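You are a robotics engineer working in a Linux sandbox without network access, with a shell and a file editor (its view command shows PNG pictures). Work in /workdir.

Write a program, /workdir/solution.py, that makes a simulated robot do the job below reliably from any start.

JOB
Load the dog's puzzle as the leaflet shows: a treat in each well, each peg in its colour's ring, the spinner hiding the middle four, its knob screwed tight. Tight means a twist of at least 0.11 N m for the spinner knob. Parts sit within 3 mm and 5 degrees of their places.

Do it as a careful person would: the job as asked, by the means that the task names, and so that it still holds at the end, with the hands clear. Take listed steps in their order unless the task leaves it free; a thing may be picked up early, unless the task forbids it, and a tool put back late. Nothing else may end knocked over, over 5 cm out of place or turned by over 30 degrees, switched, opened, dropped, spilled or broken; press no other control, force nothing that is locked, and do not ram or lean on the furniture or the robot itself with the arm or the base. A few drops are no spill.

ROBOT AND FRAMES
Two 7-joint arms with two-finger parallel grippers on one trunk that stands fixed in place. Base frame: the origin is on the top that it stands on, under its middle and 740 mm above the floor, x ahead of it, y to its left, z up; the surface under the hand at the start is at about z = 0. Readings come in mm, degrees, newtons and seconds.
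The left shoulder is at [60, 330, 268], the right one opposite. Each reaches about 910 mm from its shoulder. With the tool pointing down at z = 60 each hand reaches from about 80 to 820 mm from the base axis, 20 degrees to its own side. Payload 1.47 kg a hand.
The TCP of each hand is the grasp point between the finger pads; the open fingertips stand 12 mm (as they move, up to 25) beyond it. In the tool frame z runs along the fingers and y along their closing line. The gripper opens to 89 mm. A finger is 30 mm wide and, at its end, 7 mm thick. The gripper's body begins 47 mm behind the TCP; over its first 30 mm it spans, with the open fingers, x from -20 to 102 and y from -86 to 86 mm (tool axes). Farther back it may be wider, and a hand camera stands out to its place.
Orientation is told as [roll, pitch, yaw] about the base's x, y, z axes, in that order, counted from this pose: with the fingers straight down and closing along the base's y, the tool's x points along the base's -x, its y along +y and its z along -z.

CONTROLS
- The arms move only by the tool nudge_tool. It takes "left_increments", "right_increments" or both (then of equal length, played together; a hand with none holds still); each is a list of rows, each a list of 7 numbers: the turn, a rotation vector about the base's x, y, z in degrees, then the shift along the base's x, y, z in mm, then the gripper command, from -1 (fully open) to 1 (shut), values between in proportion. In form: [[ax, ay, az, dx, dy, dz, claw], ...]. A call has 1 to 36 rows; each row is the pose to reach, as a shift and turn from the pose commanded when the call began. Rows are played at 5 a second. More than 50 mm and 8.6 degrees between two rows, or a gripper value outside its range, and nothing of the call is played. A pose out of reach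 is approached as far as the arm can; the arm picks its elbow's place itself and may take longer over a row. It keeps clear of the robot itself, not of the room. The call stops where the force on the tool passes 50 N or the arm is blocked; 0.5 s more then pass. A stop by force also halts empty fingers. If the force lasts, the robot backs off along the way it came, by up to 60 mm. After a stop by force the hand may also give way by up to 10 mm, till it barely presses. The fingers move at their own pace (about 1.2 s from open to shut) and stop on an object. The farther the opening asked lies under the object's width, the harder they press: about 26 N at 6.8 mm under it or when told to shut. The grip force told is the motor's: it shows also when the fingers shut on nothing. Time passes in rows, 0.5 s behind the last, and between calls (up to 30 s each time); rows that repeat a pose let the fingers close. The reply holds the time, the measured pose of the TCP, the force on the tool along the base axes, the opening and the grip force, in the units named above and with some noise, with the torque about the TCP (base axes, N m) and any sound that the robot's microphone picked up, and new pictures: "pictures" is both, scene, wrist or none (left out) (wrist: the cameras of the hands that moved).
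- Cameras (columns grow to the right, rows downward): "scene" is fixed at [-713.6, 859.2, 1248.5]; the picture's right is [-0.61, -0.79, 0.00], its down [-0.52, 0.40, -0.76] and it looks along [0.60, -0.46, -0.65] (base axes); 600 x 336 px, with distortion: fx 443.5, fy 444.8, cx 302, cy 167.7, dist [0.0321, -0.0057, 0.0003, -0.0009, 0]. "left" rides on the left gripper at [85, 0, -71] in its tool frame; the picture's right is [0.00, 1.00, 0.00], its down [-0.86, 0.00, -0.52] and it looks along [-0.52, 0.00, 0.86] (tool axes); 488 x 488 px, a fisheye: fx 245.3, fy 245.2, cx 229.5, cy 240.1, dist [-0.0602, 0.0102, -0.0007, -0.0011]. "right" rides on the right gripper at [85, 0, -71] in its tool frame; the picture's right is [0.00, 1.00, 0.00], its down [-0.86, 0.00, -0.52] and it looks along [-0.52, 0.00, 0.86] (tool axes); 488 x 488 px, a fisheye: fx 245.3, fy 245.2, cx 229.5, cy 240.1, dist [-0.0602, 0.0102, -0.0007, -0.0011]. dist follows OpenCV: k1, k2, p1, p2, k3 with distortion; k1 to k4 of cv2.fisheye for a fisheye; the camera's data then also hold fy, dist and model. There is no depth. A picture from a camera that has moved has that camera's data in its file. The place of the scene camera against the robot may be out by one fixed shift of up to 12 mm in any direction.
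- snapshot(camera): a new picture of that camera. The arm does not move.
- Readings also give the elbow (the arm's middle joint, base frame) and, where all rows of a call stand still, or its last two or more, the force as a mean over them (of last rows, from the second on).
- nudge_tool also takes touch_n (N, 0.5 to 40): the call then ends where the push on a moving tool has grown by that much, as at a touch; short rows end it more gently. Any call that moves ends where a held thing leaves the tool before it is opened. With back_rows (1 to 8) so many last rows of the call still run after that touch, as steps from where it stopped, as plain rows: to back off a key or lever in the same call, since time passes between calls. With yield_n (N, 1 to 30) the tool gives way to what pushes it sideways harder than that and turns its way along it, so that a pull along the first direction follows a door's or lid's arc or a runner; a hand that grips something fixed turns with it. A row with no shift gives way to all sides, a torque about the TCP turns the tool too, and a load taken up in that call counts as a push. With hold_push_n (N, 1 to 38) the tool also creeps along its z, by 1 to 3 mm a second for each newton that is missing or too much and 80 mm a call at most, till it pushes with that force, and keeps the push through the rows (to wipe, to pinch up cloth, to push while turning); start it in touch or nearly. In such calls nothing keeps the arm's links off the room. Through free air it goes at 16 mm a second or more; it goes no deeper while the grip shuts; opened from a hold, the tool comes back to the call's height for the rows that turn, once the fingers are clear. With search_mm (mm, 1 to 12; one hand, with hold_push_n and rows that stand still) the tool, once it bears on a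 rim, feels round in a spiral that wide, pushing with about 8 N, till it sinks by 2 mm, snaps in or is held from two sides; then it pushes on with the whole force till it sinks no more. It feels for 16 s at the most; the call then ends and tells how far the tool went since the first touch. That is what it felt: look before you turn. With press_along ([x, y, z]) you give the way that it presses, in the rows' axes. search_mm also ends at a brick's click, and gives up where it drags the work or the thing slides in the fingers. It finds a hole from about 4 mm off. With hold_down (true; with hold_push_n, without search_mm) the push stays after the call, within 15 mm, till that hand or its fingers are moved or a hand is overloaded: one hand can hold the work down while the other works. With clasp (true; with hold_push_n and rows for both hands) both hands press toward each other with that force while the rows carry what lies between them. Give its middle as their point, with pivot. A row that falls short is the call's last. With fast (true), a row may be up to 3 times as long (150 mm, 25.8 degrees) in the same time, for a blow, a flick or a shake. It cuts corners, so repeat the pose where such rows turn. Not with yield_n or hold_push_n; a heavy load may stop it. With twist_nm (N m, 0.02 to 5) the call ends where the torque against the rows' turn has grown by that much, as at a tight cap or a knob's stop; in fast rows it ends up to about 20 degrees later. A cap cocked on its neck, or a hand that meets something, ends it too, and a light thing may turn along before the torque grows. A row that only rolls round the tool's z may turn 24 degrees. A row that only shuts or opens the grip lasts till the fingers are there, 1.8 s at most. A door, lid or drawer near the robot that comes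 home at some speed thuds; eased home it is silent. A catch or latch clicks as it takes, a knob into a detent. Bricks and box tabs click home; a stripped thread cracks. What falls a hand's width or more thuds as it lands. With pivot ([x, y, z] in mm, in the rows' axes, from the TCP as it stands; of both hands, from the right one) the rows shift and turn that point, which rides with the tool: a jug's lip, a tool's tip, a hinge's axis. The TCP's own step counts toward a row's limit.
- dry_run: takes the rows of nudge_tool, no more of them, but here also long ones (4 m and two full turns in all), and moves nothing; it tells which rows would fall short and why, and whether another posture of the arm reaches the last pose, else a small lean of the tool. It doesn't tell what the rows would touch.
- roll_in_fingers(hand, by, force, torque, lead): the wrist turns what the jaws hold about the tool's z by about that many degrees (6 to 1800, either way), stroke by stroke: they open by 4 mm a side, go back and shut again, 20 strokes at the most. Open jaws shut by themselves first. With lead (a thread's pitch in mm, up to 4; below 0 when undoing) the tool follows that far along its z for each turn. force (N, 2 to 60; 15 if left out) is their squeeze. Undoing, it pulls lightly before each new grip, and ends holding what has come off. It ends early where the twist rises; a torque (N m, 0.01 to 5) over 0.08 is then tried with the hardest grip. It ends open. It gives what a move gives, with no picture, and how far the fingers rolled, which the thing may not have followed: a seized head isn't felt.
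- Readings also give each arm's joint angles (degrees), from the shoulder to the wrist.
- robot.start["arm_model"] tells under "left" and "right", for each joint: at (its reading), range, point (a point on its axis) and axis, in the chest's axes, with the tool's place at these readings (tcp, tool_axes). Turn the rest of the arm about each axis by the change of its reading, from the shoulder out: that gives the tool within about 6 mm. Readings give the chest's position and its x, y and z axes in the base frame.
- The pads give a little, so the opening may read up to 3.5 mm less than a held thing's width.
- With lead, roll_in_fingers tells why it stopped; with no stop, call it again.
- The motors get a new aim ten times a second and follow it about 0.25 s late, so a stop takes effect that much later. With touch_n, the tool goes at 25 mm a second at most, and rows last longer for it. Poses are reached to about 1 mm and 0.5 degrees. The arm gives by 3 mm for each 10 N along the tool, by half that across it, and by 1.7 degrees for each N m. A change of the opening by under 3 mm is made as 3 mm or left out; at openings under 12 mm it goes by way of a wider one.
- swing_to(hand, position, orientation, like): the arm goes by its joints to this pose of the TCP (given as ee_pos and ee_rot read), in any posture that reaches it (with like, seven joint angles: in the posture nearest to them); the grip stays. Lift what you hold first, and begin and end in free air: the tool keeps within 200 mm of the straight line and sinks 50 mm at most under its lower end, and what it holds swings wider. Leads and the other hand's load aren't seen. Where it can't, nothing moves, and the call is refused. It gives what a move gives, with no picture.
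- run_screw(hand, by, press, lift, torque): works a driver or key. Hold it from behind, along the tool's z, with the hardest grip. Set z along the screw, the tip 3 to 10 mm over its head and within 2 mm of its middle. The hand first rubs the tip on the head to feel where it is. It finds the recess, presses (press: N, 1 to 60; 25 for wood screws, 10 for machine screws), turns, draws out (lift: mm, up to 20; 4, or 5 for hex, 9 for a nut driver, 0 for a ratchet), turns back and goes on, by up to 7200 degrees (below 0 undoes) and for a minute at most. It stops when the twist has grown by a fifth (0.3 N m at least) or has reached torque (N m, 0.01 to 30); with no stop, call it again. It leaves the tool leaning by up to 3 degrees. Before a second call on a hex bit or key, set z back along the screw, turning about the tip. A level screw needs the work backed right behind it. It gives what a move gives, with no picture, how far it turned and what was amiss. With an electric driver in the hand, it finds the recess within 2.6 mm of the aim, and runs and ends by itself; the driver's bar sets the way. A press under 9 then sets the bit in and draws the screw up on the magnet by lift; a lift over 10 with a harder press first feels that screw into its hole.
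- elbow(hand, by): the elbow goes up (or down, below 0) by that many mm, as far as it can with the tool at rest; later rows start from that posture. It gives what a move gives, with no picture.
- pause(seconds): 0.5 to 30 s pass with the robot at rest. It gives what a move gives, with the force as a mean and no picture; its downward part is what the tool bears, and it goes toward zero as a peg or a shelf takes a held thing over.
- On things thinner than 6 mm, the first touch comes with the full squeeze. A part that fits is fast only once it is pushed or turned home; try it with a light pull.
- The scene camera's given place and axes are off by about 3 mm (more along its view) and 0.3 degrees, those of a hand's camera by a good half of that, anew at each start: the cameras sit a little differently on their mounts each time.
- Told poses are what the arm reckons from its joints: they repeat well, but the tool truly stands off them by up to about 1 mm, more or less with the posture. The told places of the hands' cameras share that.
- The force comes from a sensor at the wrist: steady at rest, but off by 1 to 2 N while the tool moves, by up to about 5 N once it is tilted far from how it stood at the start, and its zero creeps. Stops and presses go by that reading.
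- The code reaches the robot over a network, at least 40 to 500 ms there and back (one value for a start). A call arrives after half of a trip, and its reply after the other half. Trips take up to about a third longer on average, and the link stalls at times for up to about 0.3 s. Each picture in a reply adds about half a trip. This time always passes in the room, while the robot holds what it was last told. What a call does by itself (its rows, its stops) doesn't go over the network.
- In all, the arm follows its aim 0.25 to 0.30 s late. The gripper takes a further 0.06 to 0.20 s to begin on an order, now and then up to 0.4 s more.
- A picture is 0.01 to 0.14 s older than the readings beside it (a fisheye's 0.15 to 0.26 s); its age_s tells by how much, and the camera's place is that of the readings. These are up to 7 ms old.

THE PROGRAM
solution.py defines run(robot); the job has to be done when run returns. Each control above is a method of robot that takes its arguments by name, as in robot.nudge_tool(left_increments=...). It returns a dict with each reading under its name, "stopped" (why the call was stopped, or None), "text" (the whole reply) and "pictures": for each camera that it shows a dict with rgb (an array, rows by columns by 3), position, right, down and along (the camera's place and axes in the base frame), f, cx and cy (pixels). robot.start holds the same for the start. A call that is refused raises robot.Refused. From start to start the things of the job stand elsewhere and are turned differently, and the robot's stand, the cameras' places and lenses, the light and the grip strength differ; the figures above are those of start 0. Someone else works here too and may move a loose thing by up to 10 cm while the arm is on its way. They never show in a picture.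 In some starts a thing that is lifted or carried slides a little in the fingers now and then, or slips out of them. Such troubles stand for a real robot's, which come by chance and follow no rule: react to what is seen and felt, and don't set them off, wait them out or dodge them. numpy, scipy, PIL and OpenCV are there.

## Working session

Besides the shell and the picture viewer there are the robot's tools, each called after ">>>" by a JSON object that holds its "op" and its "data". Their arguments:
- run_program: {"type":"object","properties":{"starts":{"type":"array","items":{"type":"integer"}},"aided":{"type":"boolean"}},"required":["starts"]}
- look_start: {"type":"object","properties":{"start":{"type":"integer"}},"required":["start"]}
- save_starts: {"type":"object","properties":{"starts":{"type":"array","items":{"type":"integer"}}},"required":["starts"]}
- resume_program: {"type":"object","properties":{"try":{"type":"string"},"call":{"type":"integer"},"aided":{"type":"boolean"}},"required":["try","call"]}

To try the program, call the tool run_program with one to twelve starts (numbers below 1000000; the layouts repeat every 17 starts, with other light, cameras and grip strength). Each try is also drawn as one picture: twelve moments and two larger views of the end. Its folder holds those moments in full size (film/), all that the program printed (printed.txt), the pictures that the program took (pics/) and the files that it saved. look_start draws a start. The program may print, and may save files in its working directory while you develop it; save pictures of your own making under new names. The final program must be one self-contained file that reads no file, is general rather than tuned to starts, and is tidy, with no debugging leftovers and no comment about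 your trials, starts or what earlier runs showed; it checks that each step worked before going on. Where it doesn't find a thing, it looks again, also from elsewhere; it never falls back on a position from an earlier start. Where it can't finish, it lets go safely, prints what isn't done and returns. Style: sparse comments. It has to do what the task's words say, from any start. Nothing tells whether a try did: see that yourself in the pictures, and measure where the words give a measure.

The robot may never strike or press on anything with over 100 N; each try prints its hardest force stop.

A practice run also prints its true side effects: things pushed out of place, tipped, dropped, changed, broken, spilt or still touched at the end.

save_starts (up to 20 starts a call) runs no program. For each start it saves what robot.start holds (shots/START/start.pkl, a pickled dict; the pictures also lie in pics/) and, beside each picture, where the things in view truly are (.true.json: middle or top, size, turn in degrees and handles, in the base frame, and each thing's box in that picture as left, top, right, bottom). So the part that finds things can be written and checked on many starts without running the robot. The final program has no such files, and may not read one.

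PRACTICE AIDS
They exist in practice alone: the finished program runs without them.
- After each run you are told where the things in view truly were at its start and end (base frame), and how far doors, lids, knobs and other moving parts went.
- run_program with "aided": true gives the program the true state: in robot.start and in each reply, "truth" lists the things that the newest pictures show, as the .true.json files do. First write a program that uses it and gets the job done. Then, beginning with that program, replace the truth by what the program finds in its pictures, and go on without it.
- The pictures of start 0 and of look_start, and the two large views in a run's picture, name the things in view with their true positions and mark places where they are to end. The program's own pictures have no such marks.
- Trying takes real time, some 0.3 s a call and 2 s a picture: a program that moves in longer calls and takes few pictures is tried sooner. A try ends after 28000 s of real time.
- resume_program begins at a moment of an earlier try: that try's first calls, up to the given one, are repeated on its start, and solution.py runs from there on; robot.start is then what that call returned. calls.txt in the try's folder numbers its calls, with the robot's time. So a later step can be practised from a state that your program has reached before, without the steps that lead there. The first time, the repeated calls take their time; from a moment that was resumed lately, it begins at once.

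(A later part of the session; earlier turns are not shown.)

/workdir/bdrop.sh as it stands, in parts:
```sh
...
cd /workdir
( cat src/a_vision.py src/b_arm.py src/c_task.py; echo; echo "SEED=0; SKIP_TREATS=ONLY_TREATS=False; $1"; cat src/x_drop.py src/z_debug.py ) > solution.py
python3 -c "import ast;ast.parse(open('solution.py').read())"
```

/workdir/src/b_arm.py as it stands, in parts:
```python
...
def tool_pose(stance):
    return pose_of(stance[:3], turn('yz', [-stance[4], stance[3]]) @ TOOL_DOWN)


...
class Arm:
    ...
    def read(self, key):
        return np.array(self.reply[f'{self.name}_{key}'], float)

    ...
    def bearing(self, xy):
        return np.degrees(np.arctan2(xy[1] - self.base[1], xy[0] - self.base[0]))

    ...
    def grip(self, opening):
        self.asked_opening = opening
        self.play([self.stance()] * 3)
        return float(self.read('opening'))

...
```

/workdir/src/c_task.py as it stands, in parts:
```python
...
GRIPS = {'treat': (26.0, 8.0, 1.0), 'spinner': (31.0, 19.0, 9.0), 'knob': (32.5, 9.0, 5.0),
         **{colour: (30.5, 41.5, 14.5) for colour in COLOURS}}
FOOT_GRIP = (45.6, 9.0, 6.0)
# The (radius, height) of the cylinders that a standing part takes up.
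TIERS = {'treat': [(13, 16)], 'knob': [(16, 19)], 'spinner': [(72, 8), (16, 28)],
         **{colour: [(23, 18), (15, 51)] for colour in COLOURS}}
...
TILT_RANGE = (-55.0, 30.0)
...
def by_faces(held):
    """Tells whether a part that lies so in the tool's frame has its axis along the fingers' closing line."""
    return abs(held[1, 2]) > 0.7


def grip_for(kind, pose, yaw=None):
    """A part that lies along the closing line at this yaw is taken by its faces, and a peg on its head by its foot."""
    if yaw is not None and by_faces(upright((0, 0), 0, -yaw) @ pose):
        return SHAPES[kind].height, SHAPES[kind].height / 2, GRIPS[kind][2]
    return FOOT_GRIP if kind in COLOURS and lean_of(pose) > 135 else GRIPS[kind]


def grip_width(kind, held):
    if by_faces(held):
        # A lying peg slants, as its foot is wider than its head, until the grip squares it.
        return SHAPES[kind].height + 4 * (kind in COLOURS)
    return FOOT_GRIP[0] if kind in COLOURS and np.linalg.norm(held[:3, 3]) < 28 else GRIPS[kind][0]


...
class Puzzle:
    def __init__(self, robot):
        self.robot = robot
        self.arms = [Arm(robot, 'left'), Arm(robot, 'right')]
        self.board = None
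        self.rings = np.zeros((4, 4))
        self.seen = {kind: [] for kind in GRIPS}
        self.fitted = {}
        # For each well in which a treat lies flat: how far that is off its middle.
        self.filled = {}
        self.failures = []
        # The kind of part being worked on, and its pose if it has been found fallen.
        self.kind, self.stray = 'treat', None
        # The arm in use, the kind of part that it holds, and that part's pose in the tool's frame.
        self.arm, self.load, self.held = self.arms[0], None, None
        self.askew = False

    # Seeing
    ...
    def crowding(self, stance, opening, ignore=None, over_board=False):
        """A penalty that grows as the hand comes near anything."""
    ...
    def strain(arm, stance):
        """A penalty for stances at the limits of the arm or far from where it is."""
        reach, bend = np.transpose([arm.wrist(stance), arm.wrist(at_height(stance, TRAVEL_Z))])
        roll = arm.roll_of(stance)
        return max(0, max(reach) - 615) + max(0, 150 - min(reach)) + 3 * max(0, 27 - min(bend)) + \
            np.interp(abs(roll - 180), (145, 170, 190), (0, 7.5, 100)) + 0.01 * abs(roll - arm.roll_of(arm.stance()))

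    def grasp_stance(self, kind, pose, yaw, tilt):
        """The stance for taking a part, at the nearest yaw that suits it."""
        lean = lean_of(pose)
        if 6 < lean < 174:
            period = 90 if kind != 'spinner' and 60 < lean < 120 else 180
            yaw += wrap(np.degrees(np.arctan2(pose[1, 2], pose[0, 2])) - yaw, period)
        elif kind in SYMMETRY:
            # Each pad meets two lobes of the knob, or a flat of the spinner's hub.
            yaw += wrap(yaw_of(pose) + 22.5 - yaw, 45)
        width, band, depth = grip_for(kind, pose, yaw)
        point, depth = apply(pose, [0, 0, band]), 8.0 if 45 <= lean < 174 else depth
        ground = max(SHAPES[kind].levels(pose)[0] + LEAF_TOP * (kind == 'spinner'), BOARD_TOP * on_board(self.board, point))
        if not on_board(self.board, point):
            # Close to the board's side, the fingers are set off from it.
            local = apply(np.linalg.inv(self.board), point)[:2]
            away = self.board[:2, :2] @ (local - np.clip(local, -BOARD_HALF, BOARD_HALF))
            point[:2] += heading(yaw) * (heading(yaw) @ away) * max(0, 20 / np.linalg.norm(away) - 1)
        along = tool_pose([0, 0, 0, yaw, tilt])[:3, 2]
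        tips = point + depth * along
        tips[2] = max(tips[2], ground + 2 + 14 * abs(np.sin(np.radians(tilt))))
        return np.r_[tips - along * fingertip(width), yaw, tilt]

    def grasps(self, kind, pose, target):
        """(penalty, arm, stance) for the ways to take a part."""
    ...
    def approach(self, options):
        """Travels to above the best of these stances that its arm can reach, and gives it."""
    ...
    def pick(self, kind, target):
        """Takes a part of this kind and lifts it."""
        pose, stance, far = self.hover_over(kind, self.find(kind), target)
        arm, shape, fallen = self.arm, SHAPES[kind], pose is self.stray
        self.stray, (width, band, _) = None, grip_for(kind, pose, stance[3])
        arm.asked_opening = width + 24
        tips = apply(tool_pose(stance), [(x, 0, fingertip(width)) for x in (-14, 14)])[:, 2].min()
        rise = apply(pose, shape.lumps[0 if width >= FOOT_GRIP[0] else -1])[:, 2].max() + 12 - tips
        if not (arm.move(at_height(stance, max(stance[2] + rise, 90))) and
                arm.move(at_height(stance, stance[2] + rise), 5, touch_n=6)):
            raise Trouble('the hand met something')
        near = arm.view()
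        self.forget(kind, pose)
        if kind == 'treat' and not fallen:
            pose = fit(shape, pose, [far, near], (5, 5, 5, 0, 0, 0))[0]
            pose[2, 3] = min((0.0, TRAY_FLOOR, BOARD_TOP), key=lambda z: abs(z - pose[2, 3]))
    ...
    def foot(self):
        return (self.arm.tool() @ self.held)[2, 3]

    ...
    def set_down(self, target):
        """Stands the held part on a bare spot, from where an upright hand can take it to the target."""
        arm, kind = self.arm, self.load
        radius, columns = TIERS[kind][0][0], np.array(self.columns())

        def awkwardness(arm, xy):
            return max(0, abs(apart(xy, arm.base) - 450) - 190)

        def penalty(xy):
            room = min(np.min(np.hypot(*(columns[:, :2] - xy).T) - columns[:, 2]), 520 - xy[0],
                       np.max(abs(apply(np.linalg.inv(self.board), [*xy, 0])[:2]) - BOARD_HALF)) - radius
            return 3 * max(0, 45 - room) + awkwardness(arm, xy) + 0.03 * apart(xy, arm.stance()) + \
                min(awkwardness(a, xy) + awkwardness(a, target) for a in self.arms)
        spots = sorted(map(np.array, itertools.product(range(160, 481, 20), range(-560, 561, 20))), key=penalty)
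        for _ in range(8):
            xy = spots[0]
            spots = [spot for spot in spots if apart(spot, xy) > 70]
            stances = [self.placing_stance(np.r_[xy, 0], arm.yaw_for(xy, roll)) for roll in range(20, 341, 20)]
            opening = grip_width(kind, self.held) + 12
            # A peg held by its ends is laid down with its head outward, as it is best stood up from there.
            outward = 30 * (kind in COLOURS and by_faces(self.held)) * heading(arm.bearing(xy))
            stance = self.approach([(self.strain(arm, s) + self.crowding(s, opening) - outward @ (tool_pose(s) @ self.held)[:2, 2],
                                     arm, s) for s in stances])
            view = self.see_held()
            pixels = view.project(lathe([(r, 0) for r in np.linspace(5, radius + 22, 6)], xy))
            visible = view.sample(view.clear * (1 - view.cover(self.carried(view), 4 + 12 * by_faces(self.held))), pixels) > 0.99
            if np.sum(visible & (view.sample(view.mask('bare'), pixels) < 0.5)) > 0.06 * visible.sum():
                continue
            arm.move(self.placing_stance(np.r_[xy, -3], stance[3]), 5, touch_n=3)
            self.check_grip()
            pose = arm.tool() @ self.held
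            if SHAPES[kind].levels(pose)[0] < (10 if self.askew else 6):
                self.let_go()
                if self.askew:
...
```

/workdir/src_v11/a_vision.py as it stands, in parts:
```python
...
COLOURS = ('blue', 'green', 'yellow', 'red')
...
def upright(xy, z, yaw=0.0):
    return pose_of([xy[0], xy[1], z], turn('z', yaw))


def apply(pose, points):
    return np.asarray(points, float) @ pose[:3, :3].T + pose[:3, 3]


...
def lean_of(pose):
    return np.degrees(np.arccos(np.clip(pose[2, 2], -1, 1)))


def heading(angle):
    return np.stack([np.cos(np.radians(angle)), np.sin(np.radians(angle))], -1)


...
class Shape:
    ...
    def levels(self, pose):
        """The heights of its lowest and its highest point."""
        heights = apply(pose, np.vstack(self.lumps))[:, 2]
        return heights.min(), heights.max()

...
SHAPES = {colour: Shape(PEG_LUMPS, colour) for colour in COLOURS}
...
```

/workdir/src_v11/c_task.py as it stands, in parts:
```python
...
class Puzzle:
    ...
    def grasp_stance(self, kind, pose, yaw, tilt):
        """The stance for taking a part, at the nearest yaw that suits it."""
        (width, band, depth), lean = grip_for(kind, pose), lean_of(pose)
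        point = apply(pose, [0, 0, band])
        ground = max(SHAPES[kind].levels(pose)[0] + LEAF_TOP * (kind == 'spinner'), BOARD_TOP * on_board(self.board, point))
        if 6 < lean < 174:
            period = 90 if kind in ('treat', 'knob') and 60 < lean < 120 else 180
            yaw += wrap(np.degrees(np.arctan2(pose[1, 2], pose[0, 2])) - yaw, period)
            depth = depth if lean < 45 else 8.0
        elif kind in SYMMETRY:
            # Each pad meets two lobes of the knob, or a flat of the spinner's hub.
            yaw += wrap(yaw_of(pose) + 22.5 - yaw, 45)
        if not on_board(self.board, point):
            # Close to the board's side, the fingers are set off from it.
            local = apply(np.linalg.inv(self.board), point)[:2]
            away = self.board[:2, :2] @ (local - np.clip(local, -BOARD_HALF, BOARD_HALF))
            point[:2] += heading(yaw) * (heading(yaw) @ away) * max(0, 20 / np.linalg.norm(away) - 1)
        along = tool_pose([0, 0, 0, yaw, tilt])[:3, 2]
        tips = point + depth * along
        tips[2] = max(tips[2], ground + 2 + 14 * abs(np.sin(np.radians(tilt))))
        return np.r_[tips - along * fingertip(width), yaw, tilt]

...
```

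```bash
cd /workdir; grep -v 'fit refine' runs/050_start3/log.txt | awk '/^#25[0-9]/{f=1} f{print} /^#27[4-9]/{exit}' | cut -c1-230; cd runs/050_start10/pics; ls | sed -n 1,200p | tr '\n' ' ' | cut -c1-1800
```

```text
#250 t583.5 r travel<park<use<approach<hover_over  p[319.7, -450.4, 260.0] r[-0.1, 0.3, -44.9] F[-0.2, 0.7, -0.1] T0.0 w54.8/0.1 J3=-13.9 
#252 t588.3 l travel<approach<hover_over<pick<fetch  p[347.6, 59.2, 144.6] r[0.0, -30.4, 159.7] F[0.0, -0.2, 0.2] T-0.06 w54.8/0.1 J3=-0.7 
#254 t589.7 l move<pick<fetch<bring<put_on  p[347.5, 59.6, 89.7] r[0.1, -30.4, 159.7] F[0.1, -0.2, 0.3] T-0.05 w54.8/0.2 J3=-3.2 
#255 t591.3 l move<pick<fetch<bring<put_on {'touch_n': 6} p[348.0, 59.2, 71.7] r[0.1, -30.2, 159.7] F[0.1, -0.2, 0.3] T-0.05 w54.8/0.1 J3=-3.0 
   fit pick yellow [302.8   75.82  25.24] yaw 176.4 lean 103.4 d[-0.19 -0.32 -0.  ] m0.58
#257 t593.9 l pick<fetch<bring<put_on<put_peg {'touch_n': 5} p[348.1, 59.2, 63.5] r[0.1, -30.2, 159.6] F[0.2, 0.0, 1.2] T-0.06 w44.4/0.1 J3=-2.8 stopped in row 8 (left hand): the force on the tool changed by as much as was asked; 
Retrying: the fingers met something
#258 t595.2 l grip<let_go<recover  p[348.1, 59.2, 63.5] r[0.1, -30.2, 159.7] F[0.2, -0.3, 0.1] T-0.05 w57.6/0.1 J3=-2.8 
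#259 t596.7 l move<rise<let_go<recover  p[348.0, 59.9, 145.3] r[-0.2, -29.9, 159.9] F[0.1, -0.4, 0.1] T-0.07 w57.6/0.1 J3=-2.7 
#260 t600.8 l travel<look_round<examine<_examine<recover  p[348.3, 59.4, 144.5] r[0.0, 0.3, -102.9] F[0.0, -0.2, 0.1] T-0.01 w88.4/0.2 J3=5.9 
#262 t606.2 l travel<look_round<examine<_examine<recover  p[348.0, 59.1, 144.8] r[-0.2, 0.3, 137.2] F[0.0, -0.4, 0.1] T-0.01 w88.4/0.1 J3=0.0 
#264 t611.7 l travel<look_round<examine<_examine<recover  p[348.1, 59.0, 145.0] r[0.0, -0.2, 17.0] F[0.0, -0.2, 0.0] T-0.01 w88.4/0.1 J3=-11.6 
   stray yellow from [321.12  68.99  20.  ] mid [326.22  67.35  19.62] lean 103 low -0.2 m0.92
Retrying: EXAMINED yellow stray (array([326.2,  67.4,  19.6]), 103) truth [([326, 67, 20], 103), ([393, -96, 52], 0)]
#266 t617.2 l travel<park<use<approach<hover_over  p[319.5, 450.4, 260.2] r[-0.1, 0.2, 44.8] F[-0.1, -0.3, 0.1] T-0.01 w54.4/0.1 J3=-34.5 
#268 t623.7 r travel<approach<hover_over<pick<fetch  p[347.7, 60.3, 144.4] r[0.1, -29.9, 159.7] F[-1.0, -0.2, -0.4] T-0.04 w54.8/0.0 J3=53.7 
#270 t625.3 r move<pick<fetch<bring<put_on  p[347.5, 59.2, 89.6] r[0.1, -29.9, 159.8] F[-0.5, -0.1, -0.1] T-0.02 w54.8/0.1 J3=51.0 
#271 t626.8 r move<pick<fetch<bring<put_on {'touch_n': 6} p[347.8, 59.3, 71.7] r[0.1, -29.9, 159.8] F[-0.7, -0.3, -0.2] T-0.04 w54.8/0.1 J3=49.5 
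   fit pick yellow [302.01  76.25  25.43] yaw 130.3 lean 103.2 d[-0.9   0.33  0.  ] m0.64
#273 t629.3 r pick<fetch<bring<put_on<put_peg {'touch_n': 5} p[347.4, 60.0, 63.9] r[0.2, -29.9, 159.7] F[-0.4, -0.3, 0.6] T-0.03 w44.8/0.1 J3=48.6 stopped in row 8 (right hand): the force on the tool changed by as much as was aske
Retrying: the fingers met something
#274 t630.6 r grip<let_go<recover  p[347.3, 59.8, 63.8] r[-0.5, -29.8, 160.1] F[-0.8, -0.3, -0.3] T-0.04 w58.8/0.2 J3=48.9 
000_left.json 000_left.png 000_right.json 000_right.png 000_scene.json 000_scene.png 005_left.json 005_left.png 009_right.json 009_right.png 013_left.json 013_left.png 017_right.json 017_right.png 021_left.json 021_left.png 023_left.json 023_left.png 026_left.json 026_left.png 028_left.json 028_left.png 032_left.json 032_left.png 036_left.json 036_left.png 040_left.json 040_left.png 045_left.json 045_left.png 047_left.json 047_left.png 052_left.json 052_left.png 056_left.json 056_left.png 059_left.json 059_left.png 063_left.json 063_left.png 071_left.json 071_left.png 073_left.json 073_left.png 092_left.json 092_left.png 093_left.json 093_left.png 096_left.json 096_left.png 100_left.json 100_left.png 103_left.json 103_left.png 107_left.json 107_left.png 117_left.json 117_left.png 120_left.json 120_left.png 122_left.json 122_left.png 125_left.json 125_left.png 129_left.json 129_left.png 132_left.json 132_left.png 136_left.json 136_left.png 142_left.json 142_left.png 144_left.json 144_left.png 146_left.json 146_left.png 150_left.json 150_left.png 153_left.json 153_left.png 156_left.json 156_left.png 162_left.json 162_left.png 164_left.json 164_left.png 169_left.json 169_left.png 176_left.json 176_left.png 179_left.json 179_left.png 183_left.json 183_left.png 187_left.json 187_left.png 197_left.json 197_left.png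 199_left.json 199_left.png 201_left.json 201_left.png 204_left.json 204_left.png 207_left.json 207_left.png 213_left.json 213_left.png 215_left.json 215_left.png 217_left.json 217_left.png 220_left.json 220_left.png 224_left.json 224_left.png 229_left.json 229_left.png 231_left.json 231_left.png 233_left.json 233_left.png 238_left.json 238_left.png 241_left.json 241_left.png 246_left.json 246_left.png 248_left.json 248_left.png 250_left.json 250_left.png 253_left.j
```

```bash
cd /workdir; sed -n 188,262p src/a_vision.py; grep -n "def fingertip" -A5 src/a_vision.py
```

```text
class Shape:
    """Convex lumps whose outline has one colour, and flat marks: (points, colour, whether it lies inside)."""

    def __init__(self, lumps=(), colour=None, marks=()):
        self.lumps, self.colour, self.marks = lumps, colour, marks
        self.height = max([lump[:, 2].max() for lump in lumps], default=0.0)

    def levels(self, pose):
        """The heights of its lowest and its highest point."""
        heights = apply(pose, np.vstack(self.lumps))[:, 2]
        return heights.min(), heights.max()

    def contours(self, view, pose):
        """Yields model points on visible edges, with their outward normals in the picture."""
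        pixels = [view.project(apply(pose, lump)).astype(np.float32) for lump in self.lumps]
        orders = [cv2.convexHull(p, returnPoints=False).ravel() for p in pixels]
        for i, (lump, order) in enumerate(zip(self.lumps, orders)):
            loop = self._even(view, pose, lump[order])
            at, normals = self._normals(view, pose, loop)
            free = np.ones(len(loop), bool)
            for j in set(range(len(orders))) - {i}:
                hull = pixels[j][orders[j]]
                free &= [cv2.pointPolygonTest(hull, (float(x), float(y)), False) < 0 for x, y in at + 1.5 * normals]
            yield loop[free], normals[free], self.colour, True
        for loop, colour, inside in self.marks:
            sight = (view.eye - apply(pose, loop[0])) @ pose[:3, 2] * np.sign(loop[0, 2] - self.height / 2)
            if sight > 0.33 * np.linalg.norm(view.eye - pose[:3, 3]) or not self.lumps:
                yield loop, self._normals(view, pose, loop)[1], colour, inside

    @staticmethod
    def _even(view, pose, loop):
        loop = np.vstack([loop, loop[:1]])
        run = np.r_[0, np.cumsum(np.linalg.norm(np.diff(view.project(apply(pose, loop)), axis=0), axis=1))]
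        steps = np.linspace(0, run[-1], int(np.clip(run[-1] / 3, 16, 80)), endpoint=False)
        return np.stack([np.interp(steps, run, column) for column in loop.T], 1)

    @staticmethod
    def _normals(view, pose, loop):
        at = view.project(apply(pose, loop))
        along = np.roll(at, -1, 0) - np.roll(at, 1, 0)
        normals = np.stack([along[:, 1], -along[:, 0]], 1) / (np.linalg.norm(along, axis=1, keepdims=True) + 1e-9)
        return at, normals * np.sign(np.sum(normals * (at - at.mean(0))))


def board_shape(middle_open):
    corners = SIGNS * BOARD_HALF
    outline = np.vstack([np.linspace(a, b, 30, endpoint=False) for a, b in zip(corners, np.roll(corners, -1, 0))])
    marks = [(np.c_[outline, np.full(len(outline), BOARD_TOP)], 'wood', True)]
    marks += [(circle(31.75, BOARD_TOP, c, 60), 'wood', False) for c in CORNER_WELLS]
    marks += [(circle(22.25, BOARD_TOP, c), 'wood', False) for c in MIDDLE_WELLS if middle_open]
    return Shape(marks=marks)


PEG_LUMPS = [lathe([(22, 0), (22.8, 1.2), (22.8, 15), (20, 18)]), lathe([(10.5, 18), (10.5, 34)]),
             lathe([(10.5, 32), (14.8, 36), (14.8, 47), (11, 51)])]
SHAPES = {colour: Shape(PEG_LUMPS, colour) for colour in COLOURS}
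SHAPES['treat'] = Shape([lathe([(11, 0), (13, 2), (13, 13.5), (11, 16)])], 'biscuit',
                        [(circle(7.1, z, n=32), 'filling', True) for z in (0, 16)])
SHAPES['spinner'] = Shape([lathe([(26, 0), (26, 7.4)], c) for c in MIDDLE_WELLS] +
                          [lathe([(28, 0), (28, 7.4)]), lathe([(15.8, 6), (15.8, 26.5), (14.5, 27.5)])], 'orange')
SHAPES['knob'] = Shape([lathe([(14.3, 0), (14.3, 18)])] +
                       [lathe([(4.2, 1.8), (4.2, 16.4)], 12.4 * heading(45 * k), 16) for k in range(8)], 'dark')
SYMMETRY = {'spinner': 90, 'knob': 45}
# The height of each part's middle, and the leans from which the search for a fallen one starts.
STRAY_GUESSES = {'treat': (8, (0, 45, 90)), 'knob': (9, (0, 45, 90)), 'spinner': (7, (0, 25, 50)),
                 **{colour: (21, (0, 20, 40, 70, 105, 140, 180)) for colour in COLOURS}}
POST = Shape([lathe([(6, BOARD_TOP), (6, POST_SHOULDER), (4, POST_TOP)], n=12)])
RING = Shape([circle(31, BOARD_TOP)])


def find_edges(view, shape, pose, reach, hidden):
    """Model points, the edge pixel found near each, its normal, and how many points were in sight."""
    steps = np.arange(-reach - 2.5, reach + 2.6, 0.5)
    found, sought = [(np.zeros((0, 3)), np.zeros((0, 2)), np.zeros((0, 2)))], 0
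    for points, normals, colour, inside in shape.contours(view, pose):
68:def fingertip(opening):
69-    """How far the fingertips stand beyond the TCP; they swing on links."""
70-    return np.sqrt(55.0 ** 2 - (opening / 2 - 9.0) ** 2) - 30.0
71-
72-
73-class View:
```

```bash
cd /workdir; python3 - <<'E'
p='src/c_task.py'; s=open(p).read()
def rep(a,b):
    global s
    assert a in s, a
    s=s.replace(a,b)
rep("FOOT_GRIP = (45.6, 9.0, 6.0)\n","# A peg that stands on its head is taken by its foot; one that lies may be pinched by the top of the foot's rim.\nFOOT_GRIP, RIM_GRIP = (45.6, 9.0, 6.0), (18.0, 12.5, -11.0)\n")
rep('''    """A part that lies along the closing line at this yaw is taken by its faces, and a peg on its head by its foot."""
    if yaw is not None and by_faces(upright((0, 0), 0, -yaw) @ pose):
        return SHAPES[kind].height, SHAPES[kind].height / 2, GRIPS[kind][2]
    return FOOT_GRIP if kind in COLOURS and lean_of(pose) > 135 else GRIPS[kind]
''','''    """A part that lies along the closing line at this yaw is taken by its faces."""
    lean, height = lean_of(pose), SHAPES[kind].height
    if yaw is not None and by_faces(upright((0, 0), 0, -yaw) @ pose):
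        return RIM_GRIP if kind in COLOURS else (height, height / 2, 8.0)
    width, band, depth = FOOT_GRIP if kind in COLOURS and lean > 135 else GRIPS[kind]
    return width, band, 8.0 if 45 <= lean < 174 else depth
''')
rep('''        # A lying peg slants, as its foot is wider than its head, until the grip squares it.
        return SHAPES[kind].height + 4 * (kind in COLOURS)
''','''        return RIM_GRIP[0] if kind in COLOURS else SHAPES[kind].height
''')
rep('''        point, depth = apply(pose, [0, 0, band]), 8.0 if 45 <= lean < 174 else depth
''','''        point = apply(pose, [0, 0, band])
''')
rep("shape.lumps[0 if width >= FOOT_GRIP[0] else -1]","shape.lumps[0 if kind in COLOURS and band < 20 else -1]")
rep("# A peg held by its ends is laid down","# A peg held by its rim is laid down")
open(p,'w').write(s)
E
awk 'length>135' src/c_task.py
./bdrop.sh "SKIP_TREATS=True; SEED=7; PLAN=[('peg','side-table'),('peg','none'),('peg','side-any'),('peg','none'),('peg','side-board'),('peg','none'),('peg','side-wall')]"
```

```text
(no output)
```

>>> {"op": "run_program", "data": {"starts": [3,10], "aided": true}}

```text
start 3: the program ran to its end; ended at 796 s after 377 calls; force stops 0; side effects: none; picture: runs/051_start3/film.png
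truly, at the start (base frame, mm): dog puzzle board middle [270.0, -77.0, 39.0], turned 16.0 degrees; dog treat middle [294.0, 360.0, 12.0], turned -92.0 degrees; dog treat middle [288.0, 305.0, 12.0], turned -92.0 degrees; dog treat middle [289.0, 247.0, 12.0], turned -92.0 degrees; dog treat middle [283.0, 188.0, 12.0], turned -92.0 degrees; dog treat middle [352.0, 356.0, 12.0], turned -92.0 degrees; dog treat middle [346.0, 301.0, 12.0], turned -92.0 degrees; dog treat middle [347.0, 245.0, 12.0], turned -92.0 degrees; dog treat middle [342.0, 187.0, 12.0], turned -92.0 degrees; puzzle peg middle [450.0, -262.0, 26.0], turned 14.0 degrees; puzzle peg middle [526.0, -256.0, 26.0], turned 127.0 degrees; puzzle peg middle [363.0, -270.0, 26.0], turned 96.0 degrees; puzzle peg middle [225.0, -348.0, 26.0], turned 124.0 degrees; clover spinner middle [487.0, 225.0, 14.0], turned -169.0 degrees; spinner knob middle [465.0, -328.0, 10.0], turned -70.0 degrees; leaflet middle [684.0, -65.0, 133.0], turned -90.0 degrees
truly, at the end (base frame, mm): dog puzzle board middle [270.0, -77.0, 39.0], turned 16.0 degrees; dog treat middle [294.0, 360.0, 12.0], turned -92.0 degrees; dog treat middle [288.0, 305.0, 12.0], turned -92.0 degrees; dog treat middle [289.0, 247.0, 12.0], turned -92.0 degrees; dog treat middle [283.0, 188.0, 12.0], turned -92.0 degrees; dog treat middle [352.0, 356.0, 12.0], turned -92.0 degrees; dog treat middle [346.0, 301.0, 12.0], turned -92.0 degrees; dog treat middle [347.0, 245.0, 12.0], turned -92.0 degrees; dog treat middle [342.0, 187.0, 12.0], turned -92.0 degrees; puzzle peg middle [147.0, -58.0, 52.0], turned 129.0 degrees; puzzle peg middle [365.0, 4.0, 52.0], turned 11.0 degrees; puzzle peg middle [176.0, -157.0, 52.0], turned -22.0 degrees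; puzzle peg middle [394.0, -96.0, 52.0], turned -98.0 degrees; clover spinner middle [270.0, -77.0, 50.0], turned -164.0 degrees; spinner knob middle [270.0, -77.0, 75.0], turned -13.0 degrees; treat tin middle [317.0, 273.0, 5.0], turned -92.0 degrees
#92 HARNESS let blue go, side-table at [458.  58.]
#99 EXAMINED blue stray (array([467.5,  32.5,  19.6]), 104) truth [([467, 32, 19], 104)]
#123 EXAMINED blue stray None truth [([419, 141, 26], 0)]
#169 HARNESS let green go, side-any at [ 354. -209.]
#177 EXAMINED green stray (array([ 370. , -233.6,   19.3]), 105) truth [([450, -262, 26], 0), ([526, -256, 26]
#199 EXAMINED green stray None truth [([450, -262, 26], 0), ([526, -256, 26], 0), ([338, -232, 26], 0), ([394,
#243 HARNESS let yellow go, side-board at [382.  34.]
#250 EXAMINED yellow stray (array([396.6,   7. ,  55.8]), 104) truth [([397, 7, 56], 104), ([394, -96, 52], 0)
#274 EXAMINED yellow stray None truth [([418, 144, 26], 0)]
#320 HARNESS let red go, side-wall at [ 367. -166.]
#327 EXAMINED red stray (array([ 383.8, -187.9,   19.4]), 104) truth [([384, -188, 19], 104), ([365, 4, 52], 0
#349 EXAMINED red stray None truth [([403, -216, 26], 0), ([394, -96, 52], 0)]
#377 The puzzle is loaded.

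start 10: the program ran to its end; ended at 2058 s after 1012 calls; force stops 0; side effects: none; picture: runs/051_start10/film.png
truly, at the start (base frame, mm): dog puzzle board middle [340.0, 35.0, 39.0], turned -90.0 degrees; dog treat middle [289.0, 419.0, 12.0], turned -88.0 degrees; dog treat middle [286.0, 364.0, 12.0], turned -88.0 degrees; dog treat middle [292.0, 307.0, 12.0], turned -88.0 degrees; dog treat middle [290.0, 247.0, 12.0], turned -88.0 degrees; dog treat middle [346.0, 419.0, 12.0], turned -88.0 degrees; dog treat middle [345.0, 364.0, 12.0], turned -88.0 degrees; dog treat middle [349.0, 309.0, 12.0], turned -88.0 degrees; dog treat middle [349.0, 251.0, 12.0], turned -88.0 degrees; puzzle peg middle [133.0, -84.0, 26.0], turned 169.0 degrees; puzzle peg middle [152.0, 0.0, 26.0], turned -46.0 degrees; puzzle peg middle [328.0, -184.0, 26.0], turned -9.0 degrees; puzzle peg middle [507.0, 54.0, 26.0], turned -38.0 degrees; clover spinner middle [510.0, 316.0, 14.0], turned -85.0 degrees; spinner knob middle [511.0, -98.0, 10.0], turned 38.0 degrees; leaflet middle [674.0, -79.0, 133.0], turned -89.0 degrees
truly, at the end (base frame, mm): dog puzzle board middle [340.0, 35.0, 39.0], turned -90.0 degrees; dog treat middle [289.0, 419.0, 12.0], turned -88.0 degrees; dog treat middle [286.0, 364.0, 12.0], turned -88.0 degrees; dog treat middle [292.0, 307.0, 12.0], turned -88.0 degrees; dog treat middle [290.0, 247.0, 12.0], turned -88.0 degrees; dog treat middle [346.0, 419.0, 12.0], turned -88.0 degrees; dog treat middle [345.0, 364.0, 12.0], turned -88.0 degrees; dog treat middle [349.0, 309.0, 12.0], turned -88.0 degrees; dog treat middle [349.0, 251.0, 12.0], turned -88.0 degrees; puzzle peg middle [133.0, -84.0, 26.0], turned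 169.0 degrees; puzzle peg middle [152.0, 0.0, 26.0], turned -46.0 degrees; puzzle peg middle [441.0, 236.0, 26.0], turned 103.0 degrees; puzzle peg middle [287.0, -78.0, 52.0], turned 107.0 degrees; clover spinner middle [340.0, 35.0, 50.0], turned -90.0 degrees; spinner knob middle [340.0, 35.0, 75.0], turned -148.0 degrees; treat tin middle [318.0, 335.0, 5.0], turned -88.0 degrees
61.2, 262.7,  20.1]), 104) truth [([462, 263, 20], 103)]
#525 EXAMINED green stray (array([465.3, 271.7,  20. ]), 104) truth [([466, 272, 20], 104)]
#525 no good grip
#532 EXAMINED green stray (array([465.4, 271.8,  19.7]), 104) truth [([466, 272, 20], 104)]
#554 EXAMINED green stray (array([464.9, 272.2,  19.7]), 104) truth [([465, 272, 20], 104)]
#579 EXAMINED green stray (array([462.6, 290.6,  19.4]), 103) truth [([463, 291, 19], 102)]
#601 EXAMINED green stray (array([464.7, 293.5,  18.9]), 103) truth [([465, 294, 19], 103)]
#624 EXAMINED green stray (array([464.3, 298.5,  19.7]), 103) truth [([465, 298, 19], 102)]
#646 EXAMINED green stray (array([464.6, 294. ,  18.9]), 103) truth [([465, 294, 19], 103)]
#646 no good grip
#653 EXAMINED green stray (array([464.6, 294.1,  19. ]), 103) truth [([465, 294, 19], 103)]
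#675 EXAMINED green stray (array([464.1, 293.2,  18.9]), 103) truth [([464, 293, 19], 103)]
#698 EXAMINED green stray (array([464.8, 297.9,  19.1]), 102) truth [([465, 298, 19], 102)]
#720 EXAMINED green stray (array([464.7, 293.9,  19.5]), 103) truth [([465, 294, 19], 103)]
#743 EXAMINED green stray (array([464.8, 297.6,  18.8]), 102) truth [([465, 298, 19], 102)]
#765 EXAMINED green stray (array([464.8, 293.6,  19.2]), 103) truth [([465, 294, 19], 103)]
#765 no good grip
#772 EXAMINED green stray (array([464.9, 293.7,  18.9]), 103) truth [([465, 294, 19], 103)]
#794 EXAMINED green stray (array([464.1, 293.3,  19.4]), 103) truth [([465, 293, 19], 103)]
#819 EXAMINED green stray (array([462. , 263.3,  19.5]), 104) truth [([462, 263, 20], 103)]
#841 EXAMINED green stray (array([465.7, 271.7,  19.6]), 104) truth [([466, 272, 20], 104)]
#866 EXAMINED green stray (array([459.8, 239.7,  19.9]), 104) truth [([460, 240, 20], 104)]
#888 EXAMINED green stray (array([464.1, 250. ,  19.8]), 104) truth [([465, 250, 20], 104)]
#888 no good grip
#895 EXAMINED green stray (array([464.1, 250.3,  20. ]), 104) truth [([465, 250, 20], 104)]
#917 EXAMINED green stray (array([464.9, 250.5,  19.7]), 104) truth [([465, 251, 20], 104)]
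#942 EXAMINED green stray (array([461. , 262.4,  19.9]), 104) truth [([461, 263, 20], 103)]
#964 EXAMINED green stray (array([464.9, 250.5,  19.8]), 104) truth [([465, 251, 20], 104)]
#989 EXAMINED green stray (array([458.1, 261.7,  19.5]), 102) truth [([458, 262, 19], 102)]
#1011 EXAMINED green stray None truth [([441, 236, 26], 0)]
#1011 no good grip
#1012 Not done: the green peg, the yellow peg, the red peg, the turn of the spinner
```

```bash
cd /workdir; grep -v 'fit refine' runs/051_start10/log.txt | awk '/^#17[0-9]/{f=1} f{print} /^#29[0-9]/{exit}' | grep -v 'look_round\|see_held\|move<pick\|rise<' | cut -c1-200
```

```text
   stray green from [421.6  219.37  22.  ] mid [417.05 215.19  19.57] lean 104 low 0.0 m0.83
Retrying: EXAMINED green stray (array([417.1, 215.2,  19.6]), 104) truth [([417, 215, 20], 104)]
#173 t493.5 l travel<approach<hover_over<pick<fetch  p[423.6, 227.7, 145.7] r[0.1, -9.8, -51.8] F[0.1, 0.2, 0.0] T0.0 w54.5/0.0 J3=26.7 
   fit pick green [436.88 230.24  25.72] yaw 51.1 lean 104.0 d[ 0.35 -0.21 -0.  ] m0.72
#178 t500.0 l pick<fetch<bring<put_on<put_peg {'touch_n': 5} p[423.6, 227.8, 58.2] r[-0.3, -10.1, -51.8] F[0.3, 0.1, -0.1] T0.01 w31.6/0.1 J3=28.9 
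#179 t501.6 l grip<pick<fetch<bring<put_on  p[423.8, 228.2, 58.7] r[-0.2, -10.1, -51.8] F[0.4, 1.4, 0.4] T-0.01 w19.1/28.2 J3=28.9 
#182 dry left hand would fall short: row 23, 24, 25, 26, 27, 28, 29, 30 (row 23: joint 7 at its end (1 is at the shoulder); short by 0.0 mm and 89.0 degrees; another posture of the arm reaches the las
#183 dry left hand would fall short: row 21, 22, 23, 24, 25, 26, 27, 28, 29, 30 (row 21: joint 2, 7 at its end (1 is at the shoulder); short by 1.0 mm and 89.0 degrees; another posture of the arm reac
#184 dry left hand would fall short: row 26, 27, 28, 29, 30 (row 26: joint 2, 7 at its end (1 is at the shoulder); short by 2.0 mm and 82.0 degrees; another posture of the arm reaches the last pose)
#185 dry left hand would fall short: row 20, 21, 22, 23, 24, 25, 26, 27, 28, 29, 30 (row 20: joint 7 at its end (1 is at the shoulder); short by 0.0 mm and 83.0 degrees; another posture of the arm rea
#187 t512.4 l travel<approach<set_down<fetch<bring  p[449.2, 267.2, 144.7] r[-0.2, 0.1, 129.6] F[0.1, 0.3, -0.4] T0.0 w19.1/27.7 J3=10.7 
#189 t517.7 l move<set_down<fetch<bring<put_on {'touch_n': 3} p[448.9, 267.2, 59.3] r[-0.1, 0.0, 129.6] F[-0.3, 0.6, 1.2] T0.0 w19.1/27.3 J3=10.6 stopped in row 19 (left hand): the force on the tool c
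#190 t519.2 l grip<let_go<set_down<fetch<bring  p[449.0, 267.2, 59.2] r[-0.1, 0.0, 129.6] F[0.4, 0.3, -0.1] T0.01 w32.8/0.1 J3=10.6 
   stray green from [454.42 274.04  19.  ] mid [458.71 277.16  19.55] lean 104 low -0.0 m0.91
Retrying: EXAMINED green stray (array([458.7, 277.2,  19.6]), 104) truth [([459, 277, 20], 103)]
#199 t540.9 l travel<approach<hover_over<pick<fetch  p[449.0, 269.5, 144.7] r[0.1, -0.1, -51.7] F[0.0, 0.2, 0.1] T0.01 w53.9/0.0 J3=24.0 
   fit pick green [439.35 261.9   25.77] yaw -73.9 lean 104.1 d[ 0.07  0.04 -0.  ] m0.84
#204 t547.9 l pick<fetch<bring<put_on<put_peg {'touch_n': 5} p[449.4, 269.7, 58.7] r[-0.1, 0.3, -52.3] F[0.4, 0.3, 0.1] T0.01 w31.9/0.0 J3=23.9 
#205 t549.8 l grip<pick<fetch<bring<put_on  p[449.5, 269.6, 58.9] r[-0.1, 0.3, -52.3] F[0.4, 0.2, 0.3] T0.01 w19.1/28.2 J3=24.0 
#209 t555.1 l travel<approach<set_down<fetch<bring  p[451.5, 259.5, 145.6] r[0.1, 0.1, -90.1] F[0.2, 0.5, -0.3] T0.01 w19.1/27.8 J3=21.1 
#211 t560.5 l move<set_down<fetch<bring<put_on {'touch_n': 3} p[451.8, 260.5, 59.0] r[0.0, 0.1, -90.6] F[-0.4, 0.3, 1.0] T0.01 w19.1/27.6 J3=20.8 stopped in row 20 (left hand): the force on the tool c
#212 t562.4 l grip<let_go<set_down<fetch<bring  p[451.8, 260.5, 59.0] r[0.0, 0.1, -90.5] F[0.1, 0.1, 0.1] T0.01 w32.8/0.0 J3=20.8 
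   stray green from [458.51 260.33  19.  ] mid [464.43 260.3   19.34] lean 104 low -0.2 m0.94
Retrying: EXAMINED green stray (array([464.4, 260.3,  19.3]), 104) truth [([465, 260, 20], 104)]
#221 t583.4 l travel<approach<hover_over<pick<fetch  p[451.8, 260.5, 144.9] r[0.2, 0.0, 89.6] F[0.4, 0.1, 0.4] T0.02 w54.8/0.1 J3=3.6 
   fit pick green [439.79 260.44  25.51] yaw 158.2 lean 104.0 d[ 0.1  -0.03 -0.  ] m0.85
#226 t589.9 l pick<fetch<bring<put_on<put_peg {'touch_n': 5} p[452.4, 260.1, 58.5] r[0.0, 0.0, 89.6] F[0.2, 0.2, 0.3] T0.02 w31.9/0.1 J3=3.6 
#227 t592.0 l grip<pick<fetch<bring<put_on  p[452.5, 260.1, 58.8] r[0.0, 0.0, 89.6] F[0.1, 0.1, 0.3] T0.02 w19.1/27.7 J3=3.6 
#231 t596.1 l travel<approach<set_down<fetch<bring  p[452.4, 260.1, 145.0] r[0.0, 0.0, 89.6] F[0.1, 0.1, -0.4] T0.02 w19.1/27.9 J3=3.6 
#233 t601.6 l move<set_down<fetch<bring<put_on {'touch_n': 3} p[451.9, 260.1, 58.5] r[0.0, 0.0, 89.6] F[-0.1, 0.4, 0.9] T0.02 w19.1/28.3 J3=3.7 stopped in row 20 (left hand): the force on the tool cha
#234 t603.5 l grip<let_go<set_down<fetch<bring  p[452.1, 260.0, 58.5] r[0.0, 0.0, 89.6] F[0.3, 0.0, 0.1] T0.02 w32.8/0.0 J3=3.7 
   stray green from [459.32 260.09  19.  ] mid [465.26 260.06  19.51] lean 104 low -0.2 m0.94
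Retrying: EXAMINED green stray (array([465.3, 260.1,  19.5]), 104) truth [([466, 260, 20], 104)]
#243 t622.9 l travel<approach<hover_over<pick<fetch  p[453.2, 260.2, 144.6] r[-0.2, 0.1, -90.2] F[0.2, 0.1, 0.3] T0.02 w54.8/0.0 J3=18.1 
   fit pick green [440.93 260.22  25.88] yaw 130.1 lean 104.5 d[0.36 0.1  0.  ] m0.87
#248 t629.6 l pick<fetch<bring<put_on<put_peg {'touch_n': 5} p[453.0, 260.5, 58.2] r[0.2, 0.0, -90.2] F[0.4, 0.3, 0.3] T0.02 w31.6/0.0 J3=17.9 
#249 t631.7 l grip<pick<fetch<bring<put_on  p[453.3, 260.5, 58.5] r[0.3, 0.0, -90.2] F[0.4, 0.3, 0.6] T0.02 w19.1/28.0 J3=17.9 
#253 t635.7 l travel<approach<set_down<fetch<bring  p[451.5, 260.2, 145.1] r[-0.1, 0.1, -90.6] F[0.2, 0.1, -0.1] T0.01 w19.1/28.0 J3=17.6 
#255 t641.1 l move<set_down<fetch<bring<put_on {'touch_n': 3} p[452.1, 260.6, 58.7] r[-0.1, 0.1, -90.6] F[0.5, 0.1, 1.5] T0.01 w19.1/27.8 J3=17.3 stopped in row 20 (left hand): the force on the tool c
#256 t642.7 l grip<let_go<set_down<fetch<bring  p[451.8, 260.7, 58.6] r[-0.1, 0.1, -90.6] F[0.3, 0.1, 0.5] T0.01 w32.8/0.1 J3=17.4 
   stray green from [458.58 260.86  20.  ] mid [464.85 260.53  19.92] lean 104 low 0.3 m0.90
Retrying: EXAMINED green stray (array([464.8, 260.5,  19.9]), 104) truth [([465, 261, 20], 104)]
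#265 t663.2 l travel<approach<hover_over<pick<fetch  p[452.1, 260.4, 145.7] r[0.1, -0.2, 89.4] F[0.1, 0.2, 0.1] T0.01 w53.9/0.0 J3=1.0 
   fit pick green [440.09 260.67  26.16] yaw 170.9 lean 104.2 d[-0.03 -0.15 -0.  ] m0.88
#270 t669.7 l pick<fetch<bring<put_on<put_peg {'touch_n': 5} p[452.1, 260.2, 59.2] r[0.1, -0.2, 89.4] F[0.0, 0.0, 0.0] T0.01 w31.9/0.0 J3=1.1 
#271 t671.8 l grip<pick<fetch<bring<put_on  p[451.9, 260.5, 59.2] r[-0.3, 0.1, 89.1] F[-0.2, 0.3, 0.2] T0.01 w19.1/27.5 J3=1.1 
#275 t675.9 l travel<approach<set_down<fetch<bring  p[452.0, 260.8, 144.8] r[-0.1, 0.0, 89.6] F[0.1, 0.1, -0.5] T0.01 w19.1/28.1 J3=1.2 
#277 t681.2 l move<set_down<fetch<bring<put_on {'touch_n': 3} p[452.6, 260.2, 58.9] r[-0.1, 0.0, 89.6] F[0.2, 0.2, 1.2] T0.01 w19.1/28.0 J3=1.3 stopped in row 19 (left hand): the force on the tool cha
#278 t682.7 l grip<let_go<set_down<fetch<bring  p[452.4, 260.3, 58.9] r[-0.2, 0.1, 89.6] F[0.2, 0.3, 0.2] T0.01 w32.8/0.1 J3=1.3 
   stray green from [459.43 260.39  19.  ] mid [465.58 260.4   18.82] lean 104 low -0.9 m0.90
Retrying: EXAMINED green stray (array([465.6, 260.4,  18.8]), 104) truth [([466, 260, 20], 104)]
Retrying: no good grip
#286 t702.2 l grip<let_go<recover  p[440.0, 260.2, 145.2] r[0.1, 0.0, -55.6] F[0.1, 0.3, 0.5] T0.01 w88.7/0.1 J3=19.0 
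```

```bash
cd /workdir; python3 - <<'E'
p='src/c_task.py'; s=open(p).read()
def rep(a,b):
    global s
    assert a in s, a
    s=s.replace(a,b)
rep("        self.askew = False\n","        # Whether that part was taken up leaning, and whether it is being laid down on its side for a better grip.\n        self.askew = self.relaid = False\n")
rep("""                    penalty += 0.6 * abs(righting - np.clip(righting, *TILT_RANGE)) + \\
                        (1 if kind == 'spinner' else 0.1) * abs(righting) + (40 + 0.2 * abs(tilt)) * by_faces(held)
""","""                    penalty += 0.6 * abs(righting - np.clip(righting, *TILT_RANGE)) + \\
                        (1 if kind == 'spinner' else 0.1) * abs(righting)
                    penalty += by_faces(held) * (40 + 0.2 * abs(tilt) + 100 * self.relaid)
""")
rep("        self.stray, (width, band, _) = None, grip_for(kind, pose, stance[3])\n","        self.stray, self.relaid, (width, band, _) = None, False, grip_for(kind, pose, stance[3])\n")
rep("""        arm, kind = self.arm, self.load
        radius, columns = TIERS[kind][0][0], np.array(self.columns())
""","""        arm, kind, self.relaid = self.arm, self.load, by_faces(self.held)
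        radius, columns = TIERS[kind][0][0] + 45 * self.relaid, np.array(self.columns())
""")
rep("""                min(awkwardness(a, xy) + awkwardness(a, target) for a in self.arms)
""","""                min(awkwardness(a, xy) + awkwardness(a, target) for a in self.arms)

        def cost(stance):
            pose = tool_pose(stance) @ self.held
            pose[2, 3] -= SHAPES[kind].levels(pose)[0]
            return self.strain(arm, stance) + self.crowding(stance, grip_width(kind, self.held) + 12) + \\
                (self.grasps(kind, pose, target)[0][0] if self.relaid else 0)
""")
rep("""            opening = grip_width(kind, self.held) + 12
            # A peg held by its rim is laid down with its head outward, as it is best stood up from there.
            outward = 30 * (kind in COLOURS and by_faces(self.held)) * heading(arm.bearing(xy))
            stance = self.approach([(self.strain(arm, s) + self.crowding(s, opening) - outward @ (tool_pose(s) @ self.held)[:2, 2],
                                     arm, s) for s in stances])
""","""            stance = self.approach([(cost(stance), arm, stance) for stance in stances])
""")
rep("4 + 12 * by_faces(self.held)","4 + 12 * self.relaid")
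open(p,'w').write(s)
E
awk 'length>135' src/c_task.py; grep -n "def set_down" -A45 src/c_task.py
./bdrop.sh "SKIP_TREATS=True; SEED=7; PLAN=[('peg','side-table'),('peg','none'),('peg','side-any'),('peg','none'),('peg','side-wall'),('peg','none'),('peg','side-wall'),('peg','none'),('peg','side-wall')]"
```

```text
418:    def set_down(self, target):
419-        """Stands the held part on a bare spot, from where an upright hand can take it to the target."""
420-        arm, kind, self.relaid = self.arm, self.load, by_faces(self.held)
421-        radius, columns = TIERS[kind][0][0] + 45 * self.relaid, np.array(self.columns())
422-
423-        def awkwardness(arm, xy):
424-            return max(0, abs(apart(xy, arm.base) - 450) - 190)
425-
426-        def penalty(xy):
427-            room = min(np.min(np.hypot(*(columns[:, :2] - xy).T) - columns[:, 2]), 520 - xy[0],
428-                       np.max(abs(apply(np.linalg.inv(self.board), [*xy, 0])[:2]) - BOARD_HALF)) - radius
429-            return 3 * max(0, 45 - room) + awkwardness(arm, xy) + 0.03 * apart(xy, arm.stance()) + \
430-                min(awkwardness(a, xy) + awkwardness(a, target) for a in self.arms)
431-
432-        def cost(stance):
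433-            pose = tool_pose(stance) @ self.held
434-            pose[2, 3] -= SHAPES[kind].levels(pose)[0]
435-            return self.strain(arm, stance) + self.crowding(stance, grip_width(kind, self.held) + 12) + \
436-                (self.grasps(kind, pose, target)[0][0] if self.relaid else 0)
437-        spots = sorted(map(np.array, itertools.product(range(160, 481, 20), range(-560, 561, 20))), key=penalty)
438-        for _ in range(8):
439-            xy = spots[0]
440-            spots = [spot for spot in spots if apart(spot, xy) > 70]
441-            stances = [self.placing_stance(np.r_[xy, 0], arm.yaw_for(xy, roll)) for roll in range(20, 341, 20)]
442-            stance = self.approach([(cost(stance), arm, stance) for stance in stances])
443-            view = self.see_held()
444-            pixels = view.project(lathe([(r, 0) for r in np.linspace(5, radius + 22, 6)], xy))
445-            visible = view.sample(view.clear * (1 - view.cover(self.carried(view), 4 + 12 * self.relaid)), pixels) > 0.99
446-            if np.sum(visible & (view.sample(view.mask('bare'), pixels) < 0.5)) > 0.06 * visible.sum():
447-                continue
448-            arm.move(self.placing_stance(np.r_[xy, -3], stance[3]), 5, touch_n=3)
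449-            self.check_grip()
450-            pose = arm.tool() @ self.held
451-            if SHAPES[kind].levels(pose)[0] < (10 if self.askew else 6):
452-                self.let_go()
453-                if self.askew:
454-                    return self.examine(xy)
455-                return self.seen[kind].append(upright(xy, 0, yaw_of(pose)))
456-            arm.rise()
457-        raise Trouble('no free spot')
458-
459-    # Putting a part in its place
460-
461-    def bring(self, kind, spot, hover, seat):
462-        """Fetches a part, and centres it with its foot at the height hover over its place on the board."""
463-        self.fetch(kind, self.site(spot))
```

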